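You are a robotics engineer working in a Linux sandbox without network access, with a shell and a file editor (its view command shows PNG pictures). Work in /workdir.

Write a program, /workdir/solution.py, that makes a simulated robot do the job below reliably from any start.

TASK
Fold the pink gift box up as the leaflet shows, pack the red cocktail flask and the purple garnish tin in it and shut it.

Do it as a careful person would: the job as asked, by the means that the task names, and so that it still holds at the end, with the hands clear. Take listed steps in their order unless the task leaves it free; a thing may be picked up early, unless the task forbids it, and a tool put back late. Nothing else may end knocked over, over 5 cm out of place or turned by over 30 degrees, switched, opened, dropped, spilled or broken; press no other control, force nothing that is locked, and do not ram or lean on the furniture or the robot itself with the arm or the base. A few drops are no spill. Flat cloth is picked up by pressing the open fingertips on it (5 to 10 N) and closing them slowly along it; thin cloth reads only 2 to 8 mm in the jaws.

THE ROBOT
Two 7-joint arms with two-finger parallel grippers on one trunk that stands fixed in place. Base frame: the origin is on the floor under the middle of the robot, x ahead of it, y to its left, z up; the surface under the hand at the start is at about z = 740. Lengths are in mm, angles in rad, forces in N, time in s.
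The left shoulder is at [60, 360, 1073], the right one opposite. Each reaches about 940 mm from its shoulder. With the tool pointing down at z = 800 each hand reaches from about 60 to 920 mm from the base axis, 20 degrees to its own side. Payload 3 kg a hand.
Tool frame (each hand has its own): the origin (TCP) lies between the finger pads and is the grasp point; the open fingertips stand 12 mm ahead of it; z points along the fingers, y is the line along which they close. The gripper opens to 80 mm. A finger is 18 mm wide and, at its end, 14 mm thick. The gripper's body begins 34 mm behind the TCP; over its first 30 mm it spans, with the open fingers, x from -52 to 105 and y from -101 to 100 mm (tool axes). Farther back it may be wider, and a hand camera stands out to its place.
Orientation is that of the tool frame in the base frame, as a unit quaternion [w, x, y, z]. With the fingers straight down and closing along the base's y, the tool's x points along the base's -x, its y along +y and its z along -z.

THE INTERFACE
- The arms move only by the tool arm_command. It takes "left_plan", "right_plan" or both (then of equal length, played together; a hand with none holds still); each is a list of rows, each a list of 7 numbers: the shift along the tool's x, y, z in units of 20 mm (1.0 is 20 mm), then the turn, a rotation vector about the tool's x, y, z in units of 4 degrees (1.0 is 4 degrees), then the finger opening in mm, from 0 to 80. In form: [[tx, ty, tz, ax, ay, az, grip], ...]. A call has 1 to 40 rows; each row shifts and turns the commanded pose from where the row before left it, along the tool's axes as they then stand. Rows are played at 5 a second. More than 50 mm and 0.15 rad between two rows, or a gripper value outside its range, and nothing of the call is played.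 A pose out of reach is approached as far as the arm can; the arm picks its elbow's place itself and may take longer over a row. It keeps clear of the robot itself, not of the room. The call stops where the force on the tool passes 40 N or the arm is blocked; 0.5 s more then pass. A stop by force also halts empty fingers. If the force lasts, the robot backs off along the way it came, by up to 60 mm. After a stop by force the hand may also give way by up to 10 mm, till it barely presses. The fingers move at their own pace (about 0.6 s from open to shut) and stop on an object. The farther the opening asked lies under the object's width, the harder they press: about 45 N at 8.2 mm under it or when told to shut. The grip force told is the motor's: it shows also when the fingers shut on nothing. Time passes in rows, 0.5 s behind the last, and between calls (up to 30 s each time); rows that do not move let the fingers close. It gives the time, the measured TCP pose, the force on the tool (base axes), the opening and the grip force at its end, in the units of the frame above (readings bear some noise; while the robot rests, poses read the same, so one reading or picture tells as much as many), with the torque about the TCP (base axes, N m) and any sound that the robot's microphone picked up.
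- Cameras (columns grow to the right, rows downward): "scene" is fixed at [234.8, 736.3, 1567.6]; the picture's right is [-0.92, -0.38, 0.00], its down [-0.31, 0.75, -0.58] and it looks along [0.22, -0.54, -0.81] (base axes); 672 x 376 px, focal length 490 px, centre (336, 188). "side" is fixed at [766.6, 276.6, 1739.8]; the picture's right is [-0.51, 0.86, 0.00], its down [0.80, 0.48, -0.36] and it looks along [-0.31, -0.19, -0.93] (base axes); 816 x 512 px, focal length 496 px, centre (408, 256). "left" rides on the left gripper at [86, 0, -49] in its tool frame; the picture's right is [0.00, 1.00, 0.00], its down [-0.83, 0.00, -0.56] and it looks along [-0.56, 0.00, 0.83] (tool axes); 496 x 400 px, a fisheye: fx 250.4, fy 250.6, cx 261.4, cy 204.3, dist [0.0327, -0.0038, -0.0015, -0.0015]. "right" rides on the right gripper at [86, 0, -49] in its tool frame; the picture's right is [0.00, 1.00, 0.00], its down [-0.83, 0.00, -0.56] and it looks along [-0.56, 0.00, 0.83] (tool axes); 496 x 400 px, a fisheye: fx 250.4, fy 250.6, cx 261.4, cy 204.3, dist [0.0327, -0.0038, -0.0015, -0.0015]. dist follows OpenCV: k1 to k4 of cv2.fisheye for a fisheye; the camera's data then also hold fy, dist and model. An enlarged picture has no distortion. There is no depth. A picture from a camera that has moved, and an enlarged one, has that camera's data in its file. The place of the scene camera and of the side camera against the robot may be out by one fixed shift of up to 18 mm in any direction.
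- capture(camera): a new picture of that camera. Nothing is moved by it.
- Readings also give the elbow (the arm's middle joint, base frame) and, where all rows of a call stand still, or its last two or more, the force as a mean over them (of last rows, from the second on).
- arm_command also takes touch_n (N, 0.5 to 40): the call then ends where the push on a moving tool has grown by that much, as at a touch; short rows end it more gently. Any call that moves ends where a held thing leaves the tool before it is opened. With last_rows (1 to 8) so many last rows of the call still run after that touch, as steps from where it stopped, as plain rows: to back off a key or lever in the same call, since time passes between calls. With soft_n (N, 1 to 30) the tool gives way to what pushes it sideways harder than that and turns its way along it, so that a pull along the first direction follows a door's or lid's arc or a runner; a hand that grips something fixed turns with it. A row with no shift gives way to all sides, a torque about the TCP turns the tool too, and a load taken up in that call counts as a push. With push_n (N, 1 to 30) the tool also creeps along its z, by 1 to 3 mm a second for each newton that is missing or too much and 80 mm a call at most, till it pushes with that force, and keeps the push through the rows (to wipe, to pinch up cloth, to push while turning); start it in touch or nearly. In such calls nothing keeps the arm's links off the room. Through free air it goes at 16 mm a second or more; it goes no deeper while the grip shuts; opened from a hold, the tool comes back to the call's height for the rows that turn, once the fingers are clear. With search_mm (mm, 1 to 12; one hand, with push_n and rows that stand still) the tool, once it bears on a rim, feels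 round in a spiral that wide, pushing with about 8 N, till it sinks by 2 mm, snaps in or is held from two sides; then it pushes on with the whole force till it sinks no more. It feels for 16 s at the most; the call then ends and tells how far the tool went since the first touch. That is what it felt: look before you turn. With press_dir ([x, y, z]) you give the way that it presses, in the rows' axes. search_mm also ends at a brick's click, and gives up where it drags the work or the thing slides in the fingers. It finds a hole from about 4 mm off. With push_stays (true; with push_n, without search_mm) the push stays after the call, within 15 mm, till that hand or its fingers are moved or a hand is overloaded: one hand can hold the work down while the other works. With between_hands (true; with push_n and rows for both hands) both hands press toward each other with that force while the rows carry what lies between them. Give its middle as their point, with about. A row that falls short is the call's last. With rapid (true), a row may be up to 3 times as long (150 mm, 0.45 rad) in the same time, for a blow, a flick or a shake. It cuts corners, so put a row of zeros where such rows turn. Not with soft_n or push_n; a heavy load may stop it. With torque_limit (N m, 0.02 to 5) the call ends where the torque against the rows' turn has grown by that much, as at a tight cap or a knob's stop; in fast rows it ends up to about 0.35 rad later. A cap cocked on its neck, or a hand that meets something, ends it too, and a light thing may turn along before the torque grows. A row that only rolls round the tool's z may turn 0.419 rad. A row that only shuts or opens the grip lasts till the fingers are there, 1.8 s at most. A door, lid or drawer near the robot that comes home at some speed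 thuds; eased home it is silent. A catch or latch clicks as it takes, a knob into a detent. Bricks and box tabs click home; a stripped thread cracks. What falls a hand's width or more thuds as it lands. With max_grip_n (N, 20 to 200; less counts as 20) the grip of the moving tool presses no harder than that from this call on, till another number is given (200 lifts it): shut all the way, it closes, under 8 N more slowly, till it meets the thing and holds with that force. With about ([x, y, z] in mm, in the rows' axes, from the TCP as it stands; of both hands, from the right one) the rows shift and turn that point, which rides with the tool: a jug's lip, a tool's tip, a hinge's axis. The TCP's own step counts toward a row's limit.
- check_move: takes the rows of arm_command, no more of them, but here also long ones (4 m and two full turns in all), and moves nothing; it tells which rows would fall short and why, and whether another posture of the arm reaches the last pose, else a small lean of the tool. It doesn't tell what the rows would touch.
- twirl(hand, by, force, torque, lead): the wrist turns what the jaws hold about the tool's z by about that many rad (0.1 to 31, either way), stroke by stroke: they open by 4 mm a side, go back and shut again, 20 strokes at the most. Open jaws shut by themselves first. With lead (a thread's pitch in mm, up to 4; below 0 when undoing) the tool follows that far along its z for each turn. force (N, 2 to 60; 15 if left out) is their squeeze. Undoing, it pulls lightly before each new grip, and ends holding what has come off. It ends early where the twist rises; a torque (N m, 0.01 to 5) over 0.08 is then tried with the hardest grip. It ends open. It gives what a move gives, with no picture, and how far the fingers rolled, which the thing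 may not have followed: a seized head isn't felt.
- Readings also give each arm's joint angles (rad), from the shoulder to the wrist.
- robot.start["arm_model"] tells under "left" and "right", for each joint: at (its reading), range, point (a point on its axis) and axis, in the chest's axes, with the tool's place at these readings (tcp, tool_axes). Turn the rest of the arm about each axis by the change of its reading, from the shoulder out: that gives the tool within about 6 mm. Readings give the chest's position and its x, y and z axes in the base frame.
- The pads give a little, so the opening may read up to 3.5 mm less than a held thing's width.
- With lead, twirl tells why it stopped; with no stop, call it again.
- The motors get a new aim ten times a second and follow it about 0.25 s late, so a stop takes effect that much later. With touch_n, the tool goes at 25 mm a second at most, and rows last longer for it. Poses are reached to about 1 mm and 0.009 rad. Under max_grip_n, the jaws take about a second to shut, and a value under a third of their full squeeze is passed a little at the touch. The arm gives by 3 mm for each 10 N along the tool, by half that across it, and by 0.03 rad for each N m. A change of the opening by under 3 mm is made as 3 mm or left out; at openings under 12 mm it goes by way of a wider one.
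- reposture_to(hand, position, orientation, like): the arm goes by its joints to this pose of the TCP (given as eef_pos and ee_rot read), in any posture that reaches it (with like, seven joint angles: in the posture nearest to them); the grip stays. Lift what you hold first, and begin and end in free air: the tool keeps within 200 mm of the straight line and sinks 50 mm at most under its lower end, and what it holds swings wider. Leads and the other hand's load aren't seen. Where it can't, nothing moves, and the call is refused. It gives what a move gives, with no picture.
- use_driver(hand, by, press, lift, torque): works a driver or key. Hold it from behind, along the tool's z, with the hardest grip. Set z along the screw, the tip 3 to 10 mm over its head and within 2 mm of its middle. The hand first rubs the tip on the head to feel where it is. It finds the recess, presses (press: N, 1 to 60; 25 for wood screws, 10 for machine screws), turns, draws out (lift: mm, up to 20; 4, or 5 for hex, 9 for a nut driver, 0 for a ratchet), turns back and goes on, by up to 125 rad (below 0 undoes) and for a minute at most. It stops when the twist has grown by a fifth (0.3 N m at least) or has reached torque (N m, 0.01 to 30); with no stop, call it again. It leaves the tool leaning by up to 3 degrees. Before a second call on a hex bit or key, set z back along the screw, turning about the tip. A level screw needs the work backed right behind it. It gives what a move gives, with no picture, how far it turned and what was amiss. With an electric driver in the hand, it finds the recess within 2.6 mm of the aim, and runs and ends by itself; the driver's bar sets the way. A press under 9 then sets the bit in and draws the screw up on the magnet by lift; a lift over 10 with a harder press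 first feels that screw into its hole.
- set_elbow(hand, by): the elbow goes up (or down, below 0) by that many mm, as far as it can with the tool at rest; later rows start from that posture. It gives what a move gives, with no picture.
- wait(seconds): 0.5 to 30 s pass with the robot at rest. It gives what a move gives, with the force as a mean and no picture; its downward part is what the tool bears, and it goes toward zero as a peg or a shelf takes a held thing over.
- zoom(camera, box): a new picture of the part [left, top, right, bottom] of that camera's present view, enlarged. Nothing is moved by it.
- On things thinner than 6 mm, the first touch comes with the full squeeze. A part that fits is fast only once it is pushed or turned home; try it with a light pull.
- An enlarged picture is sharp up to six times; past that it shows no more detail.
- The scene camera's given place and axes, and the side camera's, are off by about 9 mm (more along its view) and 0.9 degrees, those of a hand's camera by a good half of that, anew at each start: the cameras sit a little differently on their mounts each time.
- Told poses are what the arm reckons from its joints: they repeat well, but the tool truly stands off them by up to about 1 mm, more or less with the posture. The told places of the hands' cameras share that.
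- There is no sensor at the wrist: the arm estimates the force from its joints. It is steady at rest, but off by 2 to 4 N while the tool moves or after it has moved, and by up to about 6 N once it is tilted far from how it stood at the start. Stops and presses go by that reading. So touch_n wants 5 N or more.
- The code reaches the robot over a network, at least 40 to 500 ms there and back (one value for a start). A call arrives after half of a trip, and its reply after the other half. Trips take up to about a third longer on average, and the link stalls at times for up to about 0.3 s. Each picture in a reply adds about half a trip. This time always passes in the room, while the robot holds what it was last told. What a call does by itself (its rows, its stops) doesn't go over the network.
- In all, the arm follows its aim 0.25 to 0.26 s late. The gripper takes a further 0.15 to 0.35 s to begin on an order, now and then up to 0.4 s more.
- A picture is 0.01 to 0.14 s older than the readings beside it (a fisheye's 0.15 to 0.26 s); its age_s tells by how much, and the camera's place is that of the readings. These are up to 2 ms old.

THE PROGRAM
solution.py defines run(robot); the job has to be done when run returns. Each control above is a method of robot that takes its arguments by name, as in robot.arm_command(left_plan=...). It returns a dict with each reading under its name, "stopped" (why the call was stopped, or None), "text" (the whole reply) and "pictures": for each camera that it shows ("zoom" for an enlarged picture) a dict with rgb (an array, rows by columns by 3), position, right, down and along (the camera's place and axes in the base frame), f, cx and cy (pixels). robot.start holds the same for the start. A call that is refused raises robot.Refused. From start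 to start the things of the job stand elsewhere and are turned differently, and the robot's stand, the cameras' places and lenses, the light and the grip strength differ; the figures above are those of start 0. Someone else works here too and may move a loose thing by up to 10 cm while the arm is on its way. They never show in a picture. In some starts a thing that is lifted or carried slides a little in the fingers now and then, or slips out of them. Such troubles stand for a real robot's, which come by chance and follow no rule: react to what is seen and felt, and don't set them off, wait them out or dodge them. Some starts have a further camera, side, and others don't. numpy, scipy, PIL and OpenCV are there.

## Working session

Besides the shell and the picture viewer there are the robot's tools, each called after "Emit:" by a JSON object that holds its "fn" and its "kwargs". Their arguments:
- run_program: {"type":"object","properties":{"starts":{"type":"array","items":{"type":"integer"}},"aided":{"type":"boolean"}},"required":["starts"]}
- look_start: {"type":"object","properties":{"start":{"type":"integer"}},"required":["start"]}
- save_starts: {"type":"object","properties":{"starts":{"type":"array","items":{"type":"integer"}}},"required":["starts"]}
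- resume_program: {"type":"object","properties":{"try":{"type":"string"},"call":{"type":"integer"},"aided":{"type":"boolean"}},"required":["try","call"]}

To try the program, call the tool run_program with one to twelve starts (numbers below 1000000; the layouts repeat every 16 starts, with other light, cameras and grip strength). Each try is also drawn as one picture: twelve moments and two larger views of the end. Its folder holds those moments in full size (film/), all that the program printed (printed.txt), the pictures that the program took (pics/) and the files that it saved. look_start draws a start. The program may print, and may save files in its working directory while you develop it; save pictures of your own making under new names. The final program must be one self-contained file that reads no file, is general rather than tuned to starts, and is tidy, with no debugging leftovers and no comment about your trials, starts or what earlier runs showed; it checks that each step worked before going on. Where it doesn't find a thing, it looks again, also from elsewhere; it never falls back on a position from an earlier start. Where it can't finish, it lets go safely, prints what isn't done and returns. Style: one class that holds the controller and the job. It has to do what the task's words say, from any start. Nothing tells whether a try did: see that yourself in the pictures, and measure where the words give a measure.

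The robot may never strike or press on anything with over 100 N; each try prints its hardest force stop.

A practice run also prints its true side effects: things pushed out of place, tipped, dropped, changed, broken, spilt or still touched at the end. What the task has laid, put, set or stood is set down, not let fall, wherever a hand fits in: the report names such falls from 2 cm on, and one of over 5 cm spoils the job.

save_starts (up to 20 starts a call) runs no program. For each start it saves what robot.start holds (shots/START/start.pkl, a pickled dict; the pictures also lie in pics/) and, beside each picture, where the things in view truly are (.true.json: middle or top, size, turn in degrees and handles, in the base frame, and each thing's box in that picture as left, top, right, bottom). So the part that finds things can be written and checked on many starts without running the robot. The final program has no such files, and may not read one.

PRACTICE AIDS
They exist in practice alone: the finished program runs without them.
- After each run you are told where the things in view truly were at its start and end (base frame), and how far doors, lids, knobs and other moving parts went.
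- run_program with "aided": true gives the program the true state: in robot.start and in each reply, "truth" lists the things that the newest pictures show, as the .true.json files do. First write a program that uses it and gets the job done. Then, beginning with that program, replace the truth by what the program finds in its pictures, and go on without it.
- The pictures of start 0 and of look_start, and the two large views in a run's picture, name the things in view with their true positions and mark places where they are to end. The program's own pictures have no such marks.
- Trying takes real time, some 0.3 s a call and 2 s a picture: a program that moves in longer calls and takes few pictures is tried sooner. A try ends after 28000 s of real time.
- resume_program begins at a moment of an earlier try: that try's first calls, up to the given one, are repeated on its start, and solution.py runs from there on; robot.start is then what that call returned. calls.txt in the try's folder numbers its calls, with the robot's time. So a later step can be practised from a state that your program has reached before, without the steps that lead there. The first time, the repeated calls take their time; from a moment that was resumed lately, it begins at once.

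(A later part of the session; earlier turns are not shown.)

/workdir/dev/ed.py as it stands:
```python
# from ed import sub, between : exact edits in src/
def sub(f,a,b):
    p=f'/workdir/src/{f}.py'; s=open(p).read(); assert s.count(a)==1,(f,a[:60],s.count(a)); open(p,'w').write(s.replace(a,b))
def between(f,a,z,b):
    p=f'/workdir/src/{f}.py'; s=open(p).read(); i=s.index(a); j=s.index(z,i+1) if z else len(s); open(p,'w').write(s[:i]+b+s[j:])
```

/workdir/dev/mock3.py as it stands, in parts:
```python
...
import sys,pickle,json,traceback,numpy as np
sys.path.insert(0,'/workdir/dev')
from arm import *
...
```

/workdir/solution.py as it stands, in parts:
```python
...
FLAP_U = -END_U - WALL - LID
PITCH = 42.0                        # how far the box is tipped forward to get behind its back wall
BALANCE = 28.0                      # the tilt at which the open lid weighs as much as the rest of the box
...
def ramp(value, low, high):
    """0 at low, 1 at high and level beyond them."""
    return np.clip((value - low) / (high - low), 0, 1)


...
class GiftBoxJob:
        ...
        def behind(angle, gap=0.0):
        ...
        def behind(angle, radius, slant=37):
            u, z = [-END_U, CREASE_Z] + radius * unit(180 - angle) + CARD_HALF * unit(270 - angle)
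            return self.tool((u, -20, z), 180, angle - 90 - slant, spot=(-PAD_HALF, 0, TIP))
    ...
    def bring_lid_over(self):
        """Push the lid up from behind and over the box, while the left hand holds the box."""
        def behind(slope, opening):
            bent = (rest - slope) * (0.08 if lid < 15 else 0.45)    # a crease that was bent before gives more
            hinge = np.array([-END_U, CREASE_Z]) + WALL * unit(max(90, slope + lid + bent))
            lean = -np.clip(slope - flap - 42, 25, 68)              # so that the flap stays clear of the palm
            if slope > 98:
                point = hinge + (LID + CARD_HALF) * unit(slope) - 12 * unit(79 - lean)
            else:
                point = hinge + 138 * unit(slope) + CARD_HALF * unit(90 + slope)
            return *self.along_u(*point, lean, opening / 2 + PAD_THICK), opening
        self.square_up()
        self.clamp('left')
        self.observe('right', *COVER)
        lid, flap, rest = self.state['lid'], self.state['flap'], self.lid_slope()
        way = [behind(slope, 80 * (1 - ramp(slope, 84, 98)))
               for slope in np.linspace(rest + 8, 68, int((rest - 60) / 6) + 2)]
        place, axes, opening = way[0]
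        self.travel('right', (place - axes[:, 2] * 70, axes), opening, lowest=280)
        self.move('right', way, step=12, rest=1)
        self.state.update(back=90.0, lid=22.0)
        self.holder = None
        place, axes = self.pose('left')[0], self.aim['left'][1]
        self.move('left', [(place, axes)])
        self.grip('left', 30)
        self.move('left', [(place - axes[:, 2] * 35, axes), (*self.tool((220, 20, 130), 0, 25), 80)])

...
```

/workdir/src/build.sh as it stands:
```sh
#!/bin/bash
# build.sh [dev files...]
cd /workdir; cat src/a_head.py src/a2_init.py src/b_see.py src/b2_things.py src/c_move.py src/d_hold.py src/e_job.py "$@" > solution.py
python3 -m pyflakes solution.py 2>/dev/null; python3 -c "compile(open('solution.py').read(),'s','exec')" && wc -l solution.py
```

```bash
cd /workdir && python3 - <<'E'
import sys; sys.path.insert(0,'/workdir/dev')
from ed import *
sub('d_hold',"""        way = [behind(slope, 80 * (1 - ramp(slope, 84, 98)))
               for slope in np.linspace(rest + 8, 68, int((rest - 60) / 6) + 2)]
""","""        if rest > LOWEST_LID - 2:
            raise RuntimeError('the lid hangs too low for the hand to get under it')
        way = [behind(slope, 80 * (1 - ramp(slope, 84, 98)))
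               for slope in np.linspace(min(rest + 5, LOWEST_LID), 68, int((rest - 60) / 6) + 2)]
""")
sub('a_head',"PITCH = 42.0 ","LOWEST_LID = 155.0                  # a hand under a lid that is open any wider would meet the table\nPITCH = 42.0 ")
E
src/build.sh; awk 'length>120' solution.py; python3 -m pyflakes solution.py 2>&1 | head; diff keep/solution_076.py solution.py | grep -c '^[<>]'; python3 dev/mock3.py 0 3 12 | grep -v "haul\|hand-hand.*short 0\|r7$" | cut -c1-140; sed -n '/    def in_box/,/    def calibration_views/p' src/e_job.py | sed -n '1,400p' | grep -n "" | sed -n '68,215p' | cut -d: -f2-
```

```text
1800 solution.py
python3.13: No module named pyflakes
153
   put right tin [ 580. -220.  755.] 0 False False
The box is folded, packed and shut.
START 0 {'flask': 65, 'tin': -94} calls 539 time 933 [451.  150.3] reposture (79, 195)
  raise_far_side/square_up/pinch_side/approach/travel   14 upper-l6       sw[-6, -7] short 0 lim 0.22 l4
  fold_ear                                       12 motor-motor    sw[4, -9] short 0 lim 0.06 l4
  crease_flap/fold                               16 cam-hand       sw[11, 2] short 0 lim 0.22 r4
   put right flask [ 760. -135.  755.] 167 False False
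   put left tin [758. -44. 758.] 0 False False
The box is folded, packed and shut.
START 3 {'flask': -95, 'tin': 161} calls 618 time 999 [551.  180.3] reposture (69, 6)
  fold_ear                                        6 motor-motor    sw[12, -8] short 0 lim 0.26 l4
  crease_flap/fold                               16 cam-hand       sw[15, 4] short 0 lim 0.55 r4
The box is folded, packed and shut.
START 12 {'flask': 237, 'tin': 59} calls 510 time 910 [451.  150.3] reposture (76, 203)
  fold_ear                                       12 motor-motor    sw[2, -9] short 0 lim 0.06 l4
  crease_flap/fold                               16 cam-hand       sw[11, 2] short 0 lim 0.22 r4
  pack                                           13 motor-motor    sw[-2, -9] short 0 lim 0.22 l4
            return not under.any() and not self.hand_meets(hand, place, axes, box)

        def way_by(stops):
            stops = [[*stop[:2], TABLE + TIP] for stop in (start, *stops, goal[0])]
            line = np.vstack([np.linspace(a, b, 8, endpoint=False) for a, b in zip(stops, stops[1:])] + stops[-1:])
            level = [(place, rot(UP, turn * ramp(k, 0, 8)) @ axes) for k, place in enumerate(line)]
            needed = [next((h for h in CARRY_HEIGHTS if free(place + UP * h, turned)), CARRY_HEIGHTS[-1])
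                      for place, turned in level]
            heights = np.maximum.accumulate(needed + [0])[1:]       # it rises a step before it has to
            return [(place + UP * height, turned) for (place, turned), height in zip(level, heights)]
        box = self.outline(self.state) + UP * 12
        start, axes = self.aim[hand]
        turn = self.heading(hand, goal[1]) - self.heading(hand, axes)
        ways = [way_by(corners[first:]) for first in range(len(corners), -1, -1)]
        for way in sorted(ways, key=lambda way: way[-1][0][2]):
            if self.feasible((hand, way + [goal])):
                return self.move(hand, way + [goal], rest=2)
        return self.travel(hand, goal, self.opening[hand])

    def put(self, hand, pose, opening):
        """Lower the held thing until it stands, and let it go."""
        place, axes = pose
        self.move(hand, [(np.array([*place[:2], self.aim[hand][0][2]]), axes)])
        try:
            self.move(hand, [(place + UP * 4, axes)], step=5, touch_n=10)
        except RuntimeError:
            if self.aim[hand][0][2] > place[2] + 12:
                raise
        else:
            self.move(hand, [(place - UP * 0.5, axes)], step=1.5, rest=1)
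        self.grip(hand, opening)
        self.rise(hand, 70)

    def lay_down(self, hand, name, place, axes):
        """Carry the held thing to a pose on the table and leave it there."""
        self.haul(hand, name, (place + UP * 15, axes))
        self.put(hand, (place, axes), 76)

    def bring(self, hand, name, source, deliver):
        """Deliver the held thing; if that fails with the thing still in hand, put it back."""
        try:
            deliver()
        except RuntimeError:
            if self.opening[hand] < THINGS[name][0] and self.width(hand) > 44:
                self.lay_down(hand, name, *source)
            raise

    def moved(self, name, pose, spot, turn):
        """Where a hand that takes a thing in this pose ends, once it has turned it and brought it to a spot."""
        middle = self.things[name][0]
        place, axes = self.swung(pose, np.array([*middle, 0]), UP, turn)
        return place + [*(spot - middle), 0], axes

    def free_spots(self, hand, name, pose):
        """Places on the bare table where a hand can leave a thing out of the way, and its turn; the best first."""
        middle, heading = self.things[name]
        wood = np.max([self.plan_view(view, 'wood') for view in next(self.overviews())], 0)
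        bare = cv2.erode((wood > 0.5).astype(np.uint8), np.ones((5, 5), np.uint8))
        own, corner = self.footprint(name, middle, heading), np.array([self.edge, self.table_end])
        box, reach = self.outline(self.state), max(REACH, np.linalg.norm(middle - SHOULDER[hand]))
        spots = [np.array([x, y]) for x in np.arange(corner[0], 900, 10) for y in np.arange(corner[1], 200, 10)]
        spots = sorted((spot for spot in spots if np.linalg.norm(spot - SHOULDER[hand]) < reach),
                       key=lambda spot: np.linalg.norm(spot - middle))

        def suits(spot):
            points = self.footprint(name, spot, heading + turn)
            if np.linalg.norm(spot - SHOULDER['right']) > REACH - 2 * spare or np.any(points < corner + 12 + spare):
                return False
            rows, columns = ((points - np.array(AREA)[:, 0]) / CELL).round().astype(int).T
            return (np.all((bare[rows, columns] > 0) | (cdist(points, own).min(1) < 35))
                    and self.room(name, points) > 20 + spare
                    and self.hand_fits(hand, name, *self.moved(name, pose, spot, turn), box)
                    and self.leeway(name, spot, heading + turn) > LEEWAY + 3 + spare
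                    and (not handy or self.handy(name, spot, heading + turn)))
        demands = (True,) if self.leeway(name, middle, heading) > LEEWAY else (True, False)
        for handy, spare, turn in product(demands, (16, 8, 0), (0, 45, -45, 90) if name == 'flask' else (0,)):
            yield from ((spot, turn) for spot in islice(filter(suits, spots), 1))

    def set_aside(self, name):
        """Move a thing over the table to a better place, if there is one."""
        self.park()
        hand, pose = next(((hand, pose) for hand in HANDS[::-1] if (pose := self.grasp(hand, name, LEANS, LOW_GRIP))),
                          (None, None))
        if pose is None:
            if name == 'flask':     # the tin may leave no room for the fingers
                self.set_aside('tin')
            raise RuntimeError(f'the {name} is out of reach')
        for spot, turn in self.free_spots(hand, name, pose):
            if self.feasible((hand, next(self.routes(hand, self.moved(name, pose, spot, turn), 76)))):
                source = self.pick(hand, name, LEANS, LOW_GRIP)
                goal = self.moved(name, source, spot, turn)
                self.bring(hand, name, source, lambda: self.lay_down(hand, name, *goal))
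                self.rise(hand, 30)
                self.find(name, hand)
                self.park('left')
                return

    def make_way(self, name):
        """Slide the box along the table's edge until a hand can get at a thing that lies close to it."""
        def frees(shift):
            box = self.at_station({}) + [0, shift, 0]
            return any(CRAMPED < np.linalg.norm(middle - SHOULDER[hand]) < REACH + 3.5 * lean
                       and any(self.grips(hand, name, middle, heading, box, lean, LOW_GRIP))
                       for hand, lean in product(HANDS, LEANS))
        middle, heading = self.things[name]
        loose = np.vstack([self.footprint(other, *self.things[other]) for other in THINGS if other not in self.packed])
        shifts = [shift for shift in SHIFTS if frees(shift) and not self.in_path(loose, shift)] or SHIFTS
        self.square_up(shifts[max(0, self.tries - 1) % len(shifts)])

    def seek(self, name):
        """Find a thing again; one that is not to be seen may have rolled under the lid, and is fetched from there."""
        try:
            self.find(name)
        except RuntimeError:
            self.square_up(max(SHIFTS))
            self.find(name)
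            if not self.inside(name):
                self.set_aside(name)

    def slot(self, name, sign):
        """Where a thing goes in the box, and the hand's azimuth; sign tells which end the cap is at."""
        if name == 'flask':
            return (20, -sign * CAP / 2), 90
        flask, grid = self.packed['flask'], product(range(-40, 41, 10), repeat=2)
        for spot, azimuth in product(sorted(grid, key=lambda p: np.hypot(p[0] + 40, p[1])), (15, 90)):
            across = unit(azimuth + 90) * (59 + PAD_THICK) / 2
            tips = np.array([spot + across, spot - across])
            if np.abs(tips).max() < 62 and cdist(tips, flask).min() > 12 and cdist([spot], flask).min() > 29:
                return spot, azimuth
        raise RuntimeError('there is no room for the tin in the box')

    def pack(self, name):
        """Lay a thing in the open box."""
        self.release()
        if self.tries:
            self.seek(name)
        if self.inside(name):
            return
        if not self.grasp('right', name):
            self.make_way(name)
            self.set_aside(name)
        self.square_up()
        self.look('left')
        source = self.pick('right', name)
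        spot, azimuth = self.slot(name, np.sign(unit(self.things[name][1]) @ source[1][:2, 0]))

        def deliver():
            round_lid = [self.at(u, -82 - SWEEP[name], 0) for u in (-330, -130)]
```

```bash
cd /workdir && cp solution.py keep/solution_083.py && cp -r src keep/src_083; grep -c "development\|pickle\|open(" solution.py
```

```text
0
```

Emit:
{"fn": "run_program", "kwargs": {"starts": [132,133,134,135,136,137,138,139,140,141,142,143]}}

```text
start 132: the program ran to its end; ended at 952 s after 536 calls; force stops 0; side effects: none; picture: runs/083_start132/film.png
truly, at the start (base frame, mm): pink gift box middle [671.0, 89.0, 741.0], turned -160.0 degrees; red cocktail flask middle [585.0, -340.0, 749.0], turned -5.0 degrees; pink gift box inside top [671.0, 87.0, 743.0], turned -160.0 degrees; purple garnish tin middle [791.0, -290.0, 748.0], turned 149.0 degrees; pink gift box right front ear middle [536.0, 153.0, 741.0], turned to -0.0 degrees (shut 90.0, open 0.0); pink gift box wall top middle [622.0, 218.0, 741.0], turned to -0.0 degrees (shut 90.0, open 0.0); pink gift box front wall middle [633.0, 190.0, 741.0], turned to -0.0 degrees (shut 90.0, open 0.0); pink gift box inner wall middle [612.0, 246.0, 741.0], turned to -0.0 degrees (shut 90.0, open 0.0); pink gift box right side middle [574.0, 53.0, 741.0], turned to -0.0 degrees (shut 90.0, open 0.0); pink gift box left front ear middle [729.0, 225.0, 741.0], turned to -0.0 degrees (shut 90.0, open 0.0); pink gift box right back ear middle [612.0, -48.0, 741.0], turned to 0.0 degrees (shut 90.0, open 0.0); pink gift box left side middle [767.0, 125.0, 741.0], turned to -0.0 degrees (shut 90.0, open 0.0); pink gift box back wall middle [708.0, -13.0, 741.0], turned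 to -0.0 degrees (shut 90.0, open 0.0); pink gift box right lid wing middle [659.0, -145.0, 741.0], turned to 0.0 degrees (shut 90.0, open 0.0); pink gift box left back ear middle [805.0, 24.0, 741.0], turned to 0.0 degrees (shut 90.0, open 0.0); pink gift box lid flap middle [779.0, -201.0, 741.0], turned to 0.0 degrees (shut 90.0, open 0.0)
truly, at the end (base frame, mm): pink gift box middle [603.0, 172.0, 741.0], turned -180.0 degrees; red cocktail flask middle [599.0, 193.0, 752.0], turned -90.0 degrees; pink gift box inside top [603.0, 171.0, 743.0], turned -180.0 degrees; purple garnish tin middle [603.0, 134.0, 751.0], turned 59.0 degrees; red oak chip tin middle [595.0, 620.0, 763.0], turned -90.0 degrees; pink gift box wall top middle [602.0, 251.0, 795.0], turned to 89.9 degrees (shut 90.0, open 0.0); oak smoker top middle [592.0, 713.0, 759.0], turned -90.0 degrees; pink gift box right front ear middle [555.0, 250.0, 768.0], turned to 89.6 degrees (shut 90.0, open 0.0); pink gift box right back ear middle [556.0, 94.0, 768.0], turned to 89.5 degrees (shut 90.0, open 0.0); blue almond dish middle [700.0, 615.0, 754.0], turned -90.0 degrees; pink gift box front wall middle [602.0, 254.0, 768.0], turned to 89.5 degrees (shut 90.0, open 0.0); pink gift box lid flap middle [602.0, 243.0, 775.0], turned to 88.6 degrees (shut 90.0, open 0.0); pink gift box inner wall middle [602.0, 247.0, 768.0], turned to 89.4 degrees (shut 90.0, open 0.0); pink gift box back wall middle [604.0, 90.0, 768.0], turned to 88.1 degrees (shut 90.0, open 0.0); small whisky glass middle [700.0, 697.0, 780.0], turned -90.0 degrees; pink gift box left front ear middle [650.0, 251.0, 768.0], turned to 89.6 degrees (shut 90.0, open 0.0)
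truly, parts that move: pink gift box right front ear turns from 90 (shut) to 0 (open) degrees: -0 at the start, -0 to 138.9 on the way, 89.6 at the end; pink gift box wall top turns from 90 (shut) to 0 (open) degrees: -0 at the start, -0.5 to 98.4 on the way, 89.9 at the end; pink gift box front wall turns from 90 (shut) to 0 (open) degrees: -0 at the start, -2.2 to 90.6 on the way, 89.5 at the end; pink gift box inner wall turns from 90 (shut) to 0 (open) degrees: -0 at the start, -0.3 to 106.1 on the way, 89.4 at the end; pink gift box right side turns from 90 (shut) to 0 (open) degrees: -0 at the start, -0 to 126.7 on the way, 90 at the end; pink gift box left front ear turns from 90 (shut) to 0 (open) degrees: -0 at the start, -0 to 139.7 on the way, 89.6 at the end; pink gift box right back ear turns from 90 (shut) to 0 (open) degrees: 0 at the start, 0 to 139.3 on the way, 89.5 at the end; pink gift box left side turns from 90 (shut) to 0 (open) degrees: -0 at the start, -0 to 133.2 on the way, 89.2 at the end
The box is folded, packed and shut.

start 133: the program ran to its end; ended at 1081 s after 583 calls; force stops 0; side effects: none; picture: runs/083_start133/film.png
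truly, at the start (base frame, mm): pink gift box middle [588.0, 75.0, 741.0], turned 172.0 degrees; red cocktail flask middle [637.0, -339.0, 749.0], turned 161.0 degrees; pink gift box inside top [588.0, 74.0, 743.0], turned 172.0 degrees; purple garnish tin middle [532.0, -333.0, 748.0], turned -108.0 degrees; pink gift box front wall middle [604.0, 182.0, 741.0], turned to -0.0 degrees (shut 90.0, open 0.0); pink gift box right side middle [486.0, 90.0, 741.0], turned to -0.0 degrees (shut 90.0, open 0.0); pink gift box wall top middle [608.0, 212.0, 741.0], turned to -0.0 degrees (shut 90.0, open 0.0); pink gift box right front ear middle [502.0, 197.0, 741.0], turned to -0.0 degrees (shut 90.0, open 0.0); pink gift box left side middle [690.0, 60.0, 741.0], turned to -0.0 degrees (shut 90.0, open 0.0); pink gift box inner wall middle [612.0, 241.0, 741.0], turned to -0.0 degrees (shut 90.0, open 0.0); pink gift box lid flap middle [543.0, -231.0, 741.0], turned to 0.0 degrees (shut 90.0, open 0.0); pink gift box back wall middle [573.0, -32.0, 741.0], turned to -0.0 degrees (shut 90.0, open 0.0); pink gift box left front ear middle [706.0, 167.0, 741.0], turned to -0.0 degrees (shut 90.0, open 0.0); pink gift box right back ear middle [471.0, -16.0, 741.0], turned to 0.0 degrees (shut 90.0, open 0.0); pink gift box left back ear middle [675.0, -46.0, 741.0], turned to 0.0 degrees (shut 90.0, open 0.0); pink gift box lid middle [558.0, -134.0, 741.0], turned to 0.0 degrees (shut 90.0, open 0.0)
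truly, at the end (base frame, mm): pink gift box middle [550.0, 197.0, 741.0], turned -180.0 degrees; red cocktail flask middle [547.0, 217.0, 752.0], turned 90.0 degrees; pink gift box inside top [550.0, 196.0, 743.0], turned -180.0 degrees; purple garnish tin middle [547.0, 158.0, 751.0], turned 162.0 degrees; red oak chip tin middle [545.0, 620.0, 763.0], turned -90.0 degrees; pink gift box wall top middle [550.0, 276.0, 795.0], turned to 90.5 degrees (shut 90.0, open 0.0); pink gift box right front ear middle [503.0, 276.0, 768.0], turned to 89.6 degrees (shut 90.0, open 0.0); pink gift box front wall middle [550.0, 279.0, 768.0], turned to 89.5 degrees (shut 90.0, open 0.0); blue almond dish middle [650.0, 615.0, 754.0], turned -90.0 degrees; pink gift box lid flap middle [550.0, 268.0, 774.0], turned to 87.9 degrees (shut 90.0, open 0.0); oak smoker top middle [542.0, 713.0, 759.0], turned -90.0 degrees; pink gift box inner wall middle [550.0, 272.0, 768.0], turned to 88.7 degrees (shut 90.0, open 0.0); pink gift box left front ear middle [598.0, 276.0, 768.0], turned to 89.6 degrees (shut 90.0, open 0.0); small whisky glass middle [650.0, 697.0, 780.0], turned -90.0 degrees; pink gift box right back ear middle [503.0, 119.0, 768.0], turned to 89.5 degrees (shut 90.0, open 0.0); pink gift box right lid wing middle [479.0, 194.0, 775.0], turned to 91.0 degrees (shut 90.0, open 0.0)
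truly, parts that move: pink gift box front wall turns from 90 (shut) to 0 (open) degrees: -0 at the start, -1.3 to 90.6 on the way, 89.5 at the end; pink gift box right side turns from 90 (shut) to 0 (open) degrees: -0 at the start, -0 to 127 on the way, 89.9 at the end; pink gift box wall top turns from 90 (shut) to 0 (open) degrees: -0 at the start, -0.2 to 97.6 on the way, 90.5 at the end; pink gift box right front ear turns from 90 (shut) to 0 (open) degrees: -0 at the start, -0 to 140.5 on the way, 89.6 at the end; pink gift box left side turns from 90 (shut) to 0 (open) degrees: -0 at the start, -0 to 133.1 on the way, 89.2 at the end; pink gift box inner wall turns from 90 (shut) to 0 (open) degrees: -0 at the start, -0.1 to 109.8 on the way, 88.7 at the end; pink gift box lid flap turns from 90 (shut) to 0 (open) degrees: 0 at the start, 0 to 115.6 on the way, 87.9 at the end; pink gift box back wall turns from 90 (shut) to 0 (open) degrees: -0 at the start, -2.6 to 90.5 on the way, 87.6 at the end
raise the back wall: the box has slipped in the fingers
The box is folded, packed and shut.

start 134: the program ran to its end; ended at 1039 s after 648 calls; force stops 0; side effects: none; picture: runs/083_start134/film.png
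truly, at the start (base frame, mm): pink gift box middle [531.0, 234.0, 741.0], turned 163.0 degrees; red cocktail flask middle [584.0, -161.0, 749.0], turned 16.0 degrees; pink gift box inside top [531.0, 232.0, 743.0], turned 163.0 degrees; purple garnish tin middle [465.0, -153.0, 748.0], turned -42.0 degrees; pink gift box front wall middle [563.0, 337.0, 741.0], turned to -0.0 degrees (shut 90.0, open 0.0); pink gift box wall top middle [572.0, 366.0, 741.0], turned to -0.0 degrees (shut 90.0, open 0.0); pink gift box right front ear middle [464.0, 367.0, 741.0], turned to -0.0 degrees (shut 90.0, open 0.0); pink gift box inner wall middle [581.0, 394.0, 741.0], turned to -0.0 degrees (shut 90.0, open 0.0); pink gift box right side middle [432.0, 264.0, 741.0], turned to -0.0 degrees (shut 90.0, open 0.0); pink gift box left front ear middle [661.0, 306.0, 741.0], turned to -0.0 degrees (shut 90.0, open 0.0); pink gift box left side middle [630.0, 203.0, 741.0], turned to -0.0 degrees (shut 90.0, open 0.0); pink gift box back wall middle [499.0, 130.0, 741.0], turned to -0.0 degrees (shut 90.0, open 0.0); pink gift box right back ear middle [401.0, 161.0, 741.0], turned to 0.0 degrees (shut 90.0, open 0.0); pink gift box left back ear middle [598.0, 101.0, 741.0], turned to 0.0 degrees (shut 90.0, open 0.0); pink gift box left lid wing middle [556.0, 1.0, 741.0], turned to 0.0 degrees (shut 90.0, open 0.0); pink gift box lid middle [469.0, 32.0, 741.0], turned to -0.0 degrees (shut 90.0, open 0.0)
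truly, at the end (base frame, mm): pink gift box middle [497.0, 176.0, 741.0], turned 179.0 degrees; red cocktail flask middle [493.0, 196.0, 752.0], turned -91.0 degrees; pink gift box inside top [497.0, 174.0, 743.0], turned 179.0 degrees; purple garnish tin middle [494.0, 135.0, 751.0], turned -134.0 degrees; pink gift box wall top middle [499.0, 255.0, 795.0], turned to 89.9 degrees (shut 90.0, open 0.0); pink gift box right front ear middle [452.0, 256.0, 768.0], turned to 89.6 degrees (shut 90.0, open 0.0); pink gift box front wall middle [499.0, 258.0, 768.0], turned to 89.5 degrees (shut 90.0, open 0.0); pink gift box lid flap middle [499.0, 246.0, 774.0], turned to 87.8 degrees (shut 90.0, open 0.0); pink gift box inner wall middle [499.0, 251.0, 768.0], turned to 89.3 degrees (shut 90.0, open 0.0); pink gift box left front ear middle [546.0, 253.0, 768.0], turned to 89.6 degrees (shut 90.0, open 0.0); pink gift box right back ear middle [448.0, 99.0, 768.0], turned to 89.5 degrees (shut 90.0, open 0.0); pink gift box back wall middle [495.0, 93.0, 768.0], turned to 87.6 degrees (shut 90.0, open 0.0); red oak chip tin middle [495.0, 770.0, 763.0], turned -90.0 degrees; pink gift box left back ear middle [542.0, 97.0, 768.0], turned to 89.5 degrees (shut 90.0, open 0.0); pink gift box lid middle [497.0, 169.0, 795.0], turned to 91.8 degrees (shut 90.0, open 0.0); blue almond dish middle [600.0, 765.0, 754.0], turned -90.0 degrees
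truly, parts that move: pink gift box front wall turns from 90 (shut) to 0 (open) degrees: -0 at the start, -2.1 to 90.6 on the way, 89.5 at the end; pink gift box wall top turns from 90 (shut) to 0 (open) degrees: -0 at the start, -0.5 to 97.6 on the way, 89.9 at the end; pink gift box right front ear turns from 90 (shut) to 0 (open) degrees: -0 at the start, -0 to 140.5 on the way, 89.6 at the end; pink gift box inner wall turns from 90 (shut) to 0 (open) degrees: -0 at the start, -0.3 to 106.9 on the way, 89.3 at the end; pink gift box right side turns from 90 (shut) to 0 (open) degrees: -0 at the start, -0 to 126.8 on the way, 90 at the end; pink gift box left front ear turns from 90 (shut) to 0 (open) degrees: -0 at the start, -0.1 to 140.8 on the way, 89.6 at the end; pink gift box left side turns from 90 (shut) to 0 (open) degrees: -0 at the start, -0 to 134.4 on the way, 89.2 at the end; pink gift box back wall turns from 90 (shut) to 0 (open) degrees: -0 at the start, -2.2 to 90.5 on the way, 87.6 at the end
The box is folded, packed and shut.

start 135: the program ran to its end; ended at 1094 s after 610 calls; force stops 0; side effects: none; picture: runs/083_start135/film.png
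truly, at the start (base frame, mm): pink gift box middle [638.0, 234.0, 741.0], turned 161.0 degrees; red cocktail flask middle [785.0, -68.0, 749.0], turned -30.0 degrees; pink gift box inside top [637.0, 232.0, 743.0], turned 161.0 degrees; purple garnish tin middle [594.0, -173.0, 748.0], turned -81.0 degrees; pink gift box lid flap middle [540.0, -60.0, 741.0], turned to 0.0 degrees (shut 90.0, open 0.0); pink gift box right side middle [540.0, 266.0, 741.0], turned to -0.0 degrees (shut 90.0, open 0.0); pink gift box right front ear middle [575.0, 368.0, 741.0], turned to -0.0 degrees (shut 90.0, open 0.0); pink gift box front wall middle [672.0, 336.0, 741.0], turned to -0.0 degrees (shut 90.0, open 0.0); pink gift box right back ear middle [506.0, 164.0, 741.0], turned to 0.0 degrees (shut 90.0, open 0.0); pink gift box lid middle [571.0, 33.0, 741.0], turned to -0.0 degrees (shut 90.0, open 0.0); pink gift box wall top middle [682.0, 365.0, 741.0], turned to -0.0 degrees (shut 90.0, open 0.0); pink gift box left lid wing middle [657.0, 1.0, 741.0], turned to 0.0 degrees (shut 90.0, open 0.0); pink gift box inner wall middle [691.0, 393.0, 741.0], turned to -0.0 degrees (shut 90.0, open 0.0); pink gift box right lid wing middle [482.0, 60.0, 741.0], turned to 0.0 degrees (shut 90.0, open 0.0); pink gift box back wall middle [604.0, 131.0, 741.0], turned to -0.0 degrees (shut 90.0, open 0.0); pink gift box left side middle [736.0, 201.0, 741.0], turned to -0.0 degrees (shut 90.0, open 0.0)
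truly, at the end (base frame, mm): pink gift box middle [591.0, 178.0, 741.0], turned 179.0 degrees; red cocktail flask middle [586.0, 199.0, 752.0], turned -91.0 degrees; pink gift box inside top [591.0, 176.0, 743.0], turned 179.0 degrees; purple garnish tin middle [588.0, 141.0, 751.0], turned -173.0 degrees; pink gift box wall top middle [593.0, 256.0, 795.0], turned to 88.7 degrees (shut 90.0, open 0.0); pink gift box front wall middle [593.0, 260.0, 768.0], turned to 89.5 degrees (shut 90.0, open 0.0); pink gift box lid flap middle [593.0, 248.0, 774.0], turned to 88.3 degrees (shut 90.0, open 0.0); pink gift box inner wall middle [593.0, 253.0, 768.0], turned to 90.5 degrees (shut 90.0, open 0.0); pink gift box right back ear middle [543.0, 100.0, 768.0], turned to 89.5 degrees (shut 90.0, open 0.0); pink gift box back wall middle [590.0, 95.0, 768.0], turned to 88.0 degrees (shut 90.0, open 0.0); pink gift box left front ear middle [641.0, 255.0, 768.0], turned to 89.6 degrees (shut 90.0, open 0.0); pink gift box right lid wing middle [520.0, 176.0, 775.0], turned to 90.7 degrees (shut 90.0, open 0.0); pink gift box right side middle [515.0, 179.0, 768.0], turned to 90.2 degrees (shut 90.0, open 0.0); pink gift box left back ear middle [637.0, 98.0, 768.0], turned to 89.5 degrees (shut 90.0, open 0.0); pink gift box lid middle [591.0, 171.0, 795.0], turned to 91.4 degrees (shut 90.0, open 0.0); red oak chip tin middle [595.0, 820.0, 763.0], turned -90.0 degrees
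truly, parts that move: pink gift box lid flap turns from 90 (shut) to 0 (open) degrees: 0 at the start, 0 to 115.9 on the way, 88.3 at the end; pink gift box right side turns from 90 (shut) to 0 (open) degrees: -0 at the start, -0 to 126.7 on the way, 90.2 at the end; pink gift box right front ear turns from 90 (shut) to 0 (open) degrees: -0 at the start, -0 to 137.4 on the way, 89.6 at the end; pink gift box front wall turns from 90 (shut) to 0 (open) degrees: -0 at the start, -1.7 to 90.5 on the way, 89.5 at the end; pink gift box right back ear turns from 90 (shut) to 0 (open) degrees: 0 at the start, 0 to 142.6 on the way, 89.5 at the end; pink gift box lid turns from 90 (shut) to 0 (open) degrees: -0 at the start, -1.1 to 91.4 on the way, 91.4 at the end; pink gift box wall top turns from 90 (shut) to 0 (open) degrees: -0 at the start, -0.3 to 97.7 on the way, 88.7 at the end; pink gift box left lid wing turns from 90 (shut) to 0 (open) degrees: 0 at the start, 0 to 154.3 on the way, 92.2 at the end
raise the near side: not done yet
The box is folded, packed and shut.

start 136: the program ran to its end; ended at 1029 s after 639 calls; force stops 0; side effects: none; picture: runs/083_start136/film.png
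truly, at the start (base frame, mm): pink gift box middle [571.0, 160.0, 741.0], turned -150.0 degrees; red cocktail flask middle [535.0, -191.0, 749.0], turned -138.0 degrees; pink gift box inside top [572.0, 158.0, 743.0], turned -150.0 degrees; purple garnish tin middle [853.0, -189.0, 748.0], turned 52.0 degrees; pink gift box lid flap middle [727.0, -107.0, 741.0], turned to 0.0 degrees (shut 90.0, open 0.0); pink gift box right lid wing middle [599.0, -72.0, 741.0], turned to 0.0 degrees (shut 90.0, open 0.0); pink gift box front wall middle [516.0, 253.0, 741.0], turned to -0.0 degrees (shut 90.0, open 0.0); pink gift box wall top middle [501.0, 279.0, 741.0], turned to -0.0 degrees (shut 90.0, open 0.0); pink gift box inner wall middle [486.0, 305.0, 741.0], turned to -0.0 degrees (shut 90.0, open 0.0); pink gift box right front ear middle [428.0, 201.0, 741.0], turned to -0.0 degrees (shut 90.0, open 0.0); pink gift box left front ear middle [606.0, 305.0, 741.0], turned to -0.0 degrees (shut 90.0, open 0.0); pink gift box lid middle [677.0, -22.0, 741.0], turned to 0.0 degrees (shut 90.0, open 0.0); pink gift box right side middle [482.0, 108.0, 741.0], turned to -0.0 degrees (shut 90.0, open 0.0); pink gift box left side middle [660.0, 212.0, 741.0], turned to -0.0 degrees (shut 90.0, open 0.0); pink gift box right back ear middle [536.0, 15.0, 741.0], turned to 0.0 degrees (shut 90.0, open 0.0); pink gift box left lid wing middle [759.0, 21.0, 741.0], turned to 0.0 degrees (shut 90.0, open 0.0)
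truly, at the end (base frame, mm): pink gift box middle [499.0, 185.0, 741.0], turned -177.0 degrees; red cocktail flask middle [498.0, 205.0, 752.0], turned -88.0 degrees; pink gift box inside top [499.0, 183.0, 743.0], turned -177.0 degrees; purple garnish tin middle [502.0, 145.0, 751.0], turned -36.0 degrees; pink gift box wall top middle [495.0, 264.0, 795.0], turned to 90.1 degrees (shut 90.0, open 0.0); pink gift box front wall middle [495.0, 267.0, 768.0], turned to 89.5 degrees (shut 90.0, open 0.0); pink gift box right front ear middle [448.0, 261.0, 768.0], turned to 89.6 degrees (shut 90.0, open 0.0); pink gift box lid flap middle [495.0, 255.0, 773.0], turned to 87.4 degrees (shut 90.0, open 0.0); pink gift box inner wall middle [495.0, 260.0, 768.0], turned to 89.1 degrees (shut 90.0, open 0.0); pink gift box left front ear middle [542.0, 266.0, 768.0], turned to 89.6 degrees (shut 90.0, open 0.0); pink gift box right back ear middle [456.0, 104.0, 768.0], turned to 89.5 degrees (shut 90.0, open 0.0); red oak chip tin middle [495.0, 770.0, 763.0], turned -90.0 degrees; pink gift box back wall middle [503.0, 103.0, 768.0], turned to 87.6 degrees (shut 90.0, open 0.0); pink gift box left back ear middle [550.0, 109.0, 768.0], turned to 89.4 degrees (shut 90.0, open 0.0); pink gift box lid middle [499.0, 178.0, 795.0], turned to 92.3 degrees (shut 90.0, open 0.0); blue almond dish middle [600.0, 765.0, 754.0], turned -90.0 degrees
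truly, parts that move: pink gift box lid flap turns from 90 (shut) to 0 (open) degrees: 0 at the start, 0 to 112.9 on the way, 87.4 at the end; pink gift box right lid wing turns from 90 (shut) to 0 (open) degrees: 0 at the start, -0.1 to 154.4 on the way, 91.2 at the end; pink gift box front wall turns from 90 (shut) to 0 (open) degrees: -0 at the start, -2.5 to 90.5 on the way, 89.5 at the end; pink gift box wall top turns from 90 (shut) to 0 (open) degrees: -0 at the start, -0.6 to 98.1 on the way, 90.1 at the end; pink gift box inner wall turns from 90 (shut) to 0 (open) degrees: -0 at the start, -0.4 to 111.2 on the way, 89.1 at the end; pink gift box right front ear turns from 90 (shut) to 0 (open) degrees: -0 at the start, -0 to 137.3 on the way, 89.6 at the end; pink gift box left front ear turns from 90 (shut) to 0 (open) degrees: -0 at the start, -0 to 141.8 on the way, 89.6 at the end; pink gift box lid turns from 90 (shut) to 0 (open) degrees: 0 at the start, -1 to 92.3 on the way, 92.3 at the end
The box is folded, packed and shut.

start 137: the program ran to its end; ended at 992 s after 580 calls; force stops 0; side effects: none; picture: runs/083_start137/film.png
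truly, at the start (base frame, mm): pink gift box middle [596.0, 134.0, 741.0], turned 168.0 degrees; red cocktail flask middle [683.0, -238.0, 749.0], turned 111.0 degrees; pink gift box inside top [596.0, 132.0, 743.0], turned 168.0 degrees; purple garnish tin middle [574.0, -295.0, 748.0], turned -170.0 degrees; pink gift box lid flap middle [530.0, -168.0, 741.0], turned to 0.0 degrees (shut 90.0, open 0.0); pink gift box lid middle [551.0, -72.0, 741.0], turned to -0.0 degrees (shut 90.0, open 0.0); pink gift box front wall middle [619.0, 240.0, 741.0], turned to -0.0 degrees (shut 90.0, open 0.0); pink gift box wall top middle [625.0, 269.0, 741.0], turned to -0.0 degrees (shut 90.0, open 0.0); pink gift box inner wall middle [632.0, 298.0, 741.0], turned to -0.0 degrees (shut 90.0, open 0.0); pink gift box left lid wing middle [641.0, -95.0, 741.0], turned to 0.0 degrees (shut 90.0, open 0.0); pink gift box right lid wing middle [460.0, -56.0, 741.0], turned to 0.0 degrees (shut 90.0, open 0.0); pink gift box right front ear middle [518.0, 261.0, 741.0], turned to -0.0 degrees (shut 90.0, open 0.0); pink gift box left front ear middle [719.0, 217.0, 741.0], turned to -0.0 degrees (shut 90.0, open 0.0); pink gift box right side middle [495.0, 156.0, 741.0], turned to -0.0 degrees (shut 90.0, open 0.0); leaflet middle [880.0, 310.0, 873.0], turned -88.0 degrees; pink gift box left side middle [697.0, 112.0, 741.0], turned to -0.0 degrees (shut 90.0, open 0.0)
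truly, at the end (base frame, mm): pink gift box middle [545.0, 191.0, 741.0], turned 178.0 degrees; red cocktail flask middle [543.0, 213.0, 752.0], turned 88.0 degrees; pink gift box inside top [545.0, 189.0, 743.0], turned 178.0 degrees; purple garnish tin middle [540.0, 151.0, 751.0], turned 97.0 degrees; red oak chip tin middle [545.0, 670.0, 763.0], turned -90.0 degrees; pink gift box wall top middle [548.0, 270.0, 795.0], turned to 90.2 degrees (shut 90.0, open 0.0); pink gift box right front ear middle [501.0, 271.0, 768.0], turned to 89.6 degrees (shut 90.0, open 0.0); pink gift box front wall middle [548.0, 273.0, 768.0], turned to 89.5 degrees (shut 90.0, open 0.0); pink gift box lid flap middle [548.0, 262.0, 773.0], turned to 89.0 degrees (shut 90.0, open 0.0); pink gift box inner wall middle [548.0, 266.0, 768.0], turned to 89.0 degrees (shut 90.0, open 0.0); pink gift box left front ear middle [596.0, 268.0, 768.0], turned to 89.6 degrees (shut 90.0, open 0.0); blue almond dish middle [650.0, 665.0, 754.0], turned -90.0 degrees; pink gift box right back ear middle [495.0, 114.0, 768.0], turned to 89.5 degrees (shut 90.0, open 0.0); oak smoker top middle [542.0, 763.0, 759.0], turned -90.0 degrees; pink gift box back wall middle [542.0, 109.0, 768.0], turned to 88.9 degrees (shut 90.0, open 0.0); pink gift box right lid wing middle [473.0, 191.0, 774.0], turned to 90.4 degrees (shut 90.0, open 0.0)
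truly, parts that move: pink gift box lid flap turns from 90 (shut) to 0 (open) degrees: 0 at the start, 0 to 117.3 on the way, 89 at the end; pink gift box lid turns from 90 (shut) to 0 (open) degrees: -0 at the start, -1 to 90.9 on the way, 90.9 at the end; pink gift box front wall turns from 90 (shut) to 0 (open) degrees: -0 at the start, -0.9 to 90.6 on the way, 89.5 at the end; pink gift box wall top turns from 90 (shut) to 0 (open) degrees: -0 at the start, -0 to 97.7 on the way, 90.2 at the end; pink gift box inner wall turns from 90 (shut) to 0 (open) degrees: -0 at the start, -0 to 109 on the way, 89 at the end; pink gift box left lid wing turns from 90 (shut) to 0 (open) degrees: 0 at the start, 0 to 154.5 on the way, 92.3 at the end; pink gift box right lid wing turns from 90 (shut) to 0 (open) degrees: 0 at the start, -1 to 152.3 on the way, 90.4 at the end; pink gift box right front ear turns from 90 (shut) to 0 (open) degrees: -0 at the start, -0 to 140.4 on the way, 89.6 at the end
The box is folded, packed and shut.

start 138: the program ran to its end; ended at 951 s after 568 calls; force stops 0; side effects: none; picture: runs/083_start138/film.png
truly, at the start (base frame, mm): pink gift box middle [651.0, 149.0, 741.0], turned -165.0 degrees; red cocktail flask middle [637.0, -246.0, 749.0], turned -106.0 degrees; pink gift box inside top [651.0, 147.0, 743.0], turned -165.0 degrees; purple garnish tin middle [806.0, -267.0, 748.0], turned 112.0 degrees; pink gift box right front ear middle [524.0, 226.0, 741.0], turned to -0.0 degrees (shut 90.0, open 0.0); pink gift box right side middle [551.0, 122.0, 741.0], turned to -0.0 degrees (shut 90.0, open 0.0); pink gift box front wall middle [623.0, 253.0, 741.0], turned to -0.0 degrees (shut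 90.0, open 0.0); pink gift box wall top middle [615.0, 282.0, 741.0], turned to -0.0 degrees (shut 90.0, open 0.0); pink gift box inner wall middle [607.0, 311.0, 741.0], turned to -0.0 degrees (shut 90.0, open 0.0); pink gift box right lid wing middle [617.0, -82.0, 741.0], turned to 0.0 degrees (shut 90.0, open 0.0); pink gift box right back ear middle [579.0, 18.0, 741.0], turned to 0.0 degrees (shut 90.0, open 0.0); pink gift box lid flap middle [731.0, -150.0, 741.0], turned to 0.0 degrees (shut 90.0, open 0.0); pink gift box left front ear middle [723.0, 279.0, 741.0], turned to -0.0 degrees (shut 90.0, open 0.0); pink gift box back wall middle [679.0, 44.0, 741.0], turned to -0.0 degrees (shut 90.0, open 0.0); pink gift box left side middle [751.0, 176.0, 741.0], turned to -0.0 degrees (shut 90.0, open 0.0); pink gift box lid middle [706.0, -55.0, 741.0], turned to 0.0 degrees (shut 90.0, open 0.0)
truly, at the end (base frame, mm): pink gift box middle [544.0, 194.0, 741.0], turned -180.0 degrees; red cocktail flask middle [544.0, 212.0, 752.0], turned -91.0 degrees; pink gift box inside top [544.0, 192.0, 743.0], turned -180.0 degrees; purple garnish tin middle [543.0, 152.0, 751.0], turned 23.0 degrees; pink gift box wall top middle [543.0, 272.0, 795.0], turned to 90.0 degrees (shut 90.0, open 0.0); pink gift box right front ear middle [496.0, 272.0, 768.0], turned to 89.6 degrees (shut 90.0, open 0.0); pink gift box front wall middle [543.0, 276.0, 768.0], turned to 89.5 degrees (shut 90.0, open 0.0); red oak chip tin middle [545.0, 720.0, 763.0], turned -90.0 degrees; pink gift box lid flap middle [543.0, 264.0, 772.0], turned to 87.3 degrees (shut 90.0, open 0.0); pink gift box inner wall middle [543.0, 268.0, 768.0], turned to 89.2 degrees (shut 90.0, open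 0.0); pink gift box left front ear middle [591.0, 272.0, 768.0], turned to 89.6 degrees (shut 90.0, open 0.0); pink gift box right back ear middle [497.0, 115.0, 768.0], turned to 89.5 degrees (shut 90.0, open 0.0); pink gift box back wall middle [544.0, 111.0, 768.0], turned to 87.6 degrees (shut 90.0, open 0.0); pink gift box lid middle [544.0, 187.0, 794.0], turned to 92.5 degrees (shut 90.0, open 0.0); pink gift box right lid wing middle [471.0, 190.0, 774.0], turned to 88.9 degrees (shut 90.0, open 0.0); blue almond dish middle [650.0, 715.0, 754.0], turned -90.0 degrees
truly, parts that move: pink gift box right front ear turns from 90 (shut) to 0 (open) degrees: -0 at the start, -0 to 137.4 on the way, 89.6 at the end; pink gift box right side turns from 90 (shut) to 0 (open) degrees: -0 at the start, -0 to 126.5 on the way, 90 at the end; pink gift box front wall turns from 90 (shut) to 0 (open) degrees: -0 at the start, -1 to 90.6 on the way, 89.5 at the end; pink gift box wall top turns from 90 (shut) to 0 (open) degrees: -0 at the start, -0.1 to 97.8 on the way, 90 at the end; pink gift box inner wall turns from 90 (shut) to 0 (open) degrees: -0 at the start, -0.1 to 108.8 on the way, 89.2 at the end; pink gift box right lid wing turns from 90 (shut) to 0 (open) degrees: 0 at the start, -0.2 to 152.9 on the way, 88.9 at the end; pink gift box right back ear turns from 90 (shut) to 0 (open) degrees: 0 at the start, 0 to 140.9 on the way, 89.5 at the end; pink gift box lid flap turns from 90 (shut) to 0 (open) degrees: 0 at the start, 0 to 109.7 on the way, 87.3 at the end
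The box is folded, packed and shut.

start 139: the program ran to its end; ended at 1067 s after 617 calls; force stops 0; side effects: none; picture: runs/083_start139/film.png
truly, at the start (base frame, mm): pink gift box middle [550.0, 108.0, 741.0], turned -167.0 degrees; red cocktail flask middle [515.0, -356.0, 749.0], turned -43.0 degrees; pink gift box inside top [551.0, 107.0, 743.0], turned -167.0 degrees; purple garnish tin middle [734.0, -229.0, 748.0], turned 35.0 degrees; pink gift box left side middle [651.0, 132.0, 741.0], turned to -0.0 degrees (shut 90.0, open 0.0); pink gift box front wall middle [525.0, 214.0, 741.0], turned to -0.0 degrees (shut 90.0, open 0.0); pink gift box left front ear middle [626.0, 237.0, 741.0], turned to -0.0 degrees (shut 90.0, open 0.0); pink gift box wall top middle [519.0, 243.0, 741.0], turned to -0.0 degrees (shut 90.0, open 0.0); pink gift box inner wall middle [512.0, 272.0, 741.0], turned to -0.0 degrees (shut 90.0, open 0.0); pink gift box lid flap middle [621.0, -193.0, 741.0], turned to 0.0 degrees (shut 90.0, open 0.0); pink gift box right side middle [450.0, 85.0, 741.0], turned to -0.0 degrees (shut 90.0, open 0.0); pink gift box right front ear middle [425.0, 189.0, 741.0], turned to -0.0 degrees (shut 90.0, open 0.0); pink gift box back wall middle [575.0, 3.0, 741.0], turned to -0.0 degrees (shut 90.0, open 0.0); pink gift box left back ear middle [675.0, 27.0, 741.0], turned to 0.0 degrees (shut 90.0, open 0.0); pink gift box right lid wing middle [510.0, -122.0, 741.0], turned to 0.0 degrees (shut 90.0, open 0.0); pink gift box lid middle [599.0, -97.0, 741.0], turned to 0.0 degrees (shut 90.0, open 0.0)
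truly, at the end (base frame, mm): pink gift box middle [503.0, 194.0, 741.0], turned -179.0 degrees; red cocktail flask middle [499.0, 214.0, 752.0], turned -89.0 degrees; purple garnish tin middle [503.0, 152.0, 751.0], turned -60.0 degrees; red oak chip tin middle [495.0, 620.0, 763.0], turned -90.0 degrees; pink gift box wall top middle [502.0, 273.0, 794.0], turned to 90.8 degrees (shut 90.0, open 0.0); blue almond dish middle [600.0, 615.0, 754.0], turned -90.0 degrees; pink gift box right front ear middle [454.0, 272.0, 768.0], turned to 89.6 degrees (shut 90.0, open 0.0); pink gift box front wall middle [501.0, 276.0, 768.0], turned to 89.5 degrees (shut 90.0, open 0.0); oak smoker top middle [492.0, 713.0, 759.0], turned -90.0 degrees; pink gift box lid flap middle [502.0, 265.0, 774.0], turned to 87.7 degrees (shut 90.0, open 0.0); pink gift box inner wall middle [502.0, 269.0, 768.0], turned to 88.5 degrees (shut 90.0, open 0.0); pink gift box left front ear middle [549.0, 274.0, 768.0], turned to 89.6 degrees (shut 90.0, open 0.0); small whisky glass middle [600.0, 697.0, 780.0], turned -90.0 degrees; pink gift box right back ear middle [458.0, 115.0, 768.0], turned to 89.5 degrees (shut 90.0, open 0.0); pink gift box back wall middle [505.0, 112.0, 768.0], turned to 87.6 degrees (shut 90.0, open 0.0); pink gift box lid middle [503.0, 187.0, 795.0], turned to 92.0 degrees (shut 90.0, open 0.0)
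truly, parts that move: pink gift box left side turns from 90 (shut) to 0 (open) degrees: -0 at the start, -0 to 132.3 on the way, 89.3 at the end; pink gift box front wall turns from 90 (shut) to 0 (open) degrees: -0 at the start, -2.9 to 90.6 on the way, 89.5 at the end; pink gift box left front ear turns from 90 (shut) to 0 (open) degrees: -0 at the start, -0 to 140.6 on the way, 89.6 at the end; pink gift box wall top turns from 90 (shut) to 0 (open) degrees: -0 at the start, -0.8 to 97.5 on the way, 90.8 at the end; pink gift box inner wall turns from 90 (shut) to 0 (open) degrees: -0 at the start, -0.5 to 102.7 on the way, 88.5 at the end; pink gift box lid flap turns from 90 (shut) to 0 (open) degrees: 0 at the start, 0 to 113.4 on the way, 87.7 at the end; pink gift box right side turns from 90 (shut) to 0 (open) degrees: -0 at the start, -0 to 126.7 on the way, 90.2 at the end; pink gift box right front ear turns from 90 (shut) to 0 (open) degrees: -0 at the start, -0 to 138.8 on the way, 89.6 at the end
raise the back wall: the box has slipped in the fingers
The box is folded, packed and shut.

start 140: the program ran to its end; ended at 944 s after 581 calls; force stops 0; side effects: none; picture: runs/083_start140/film.png
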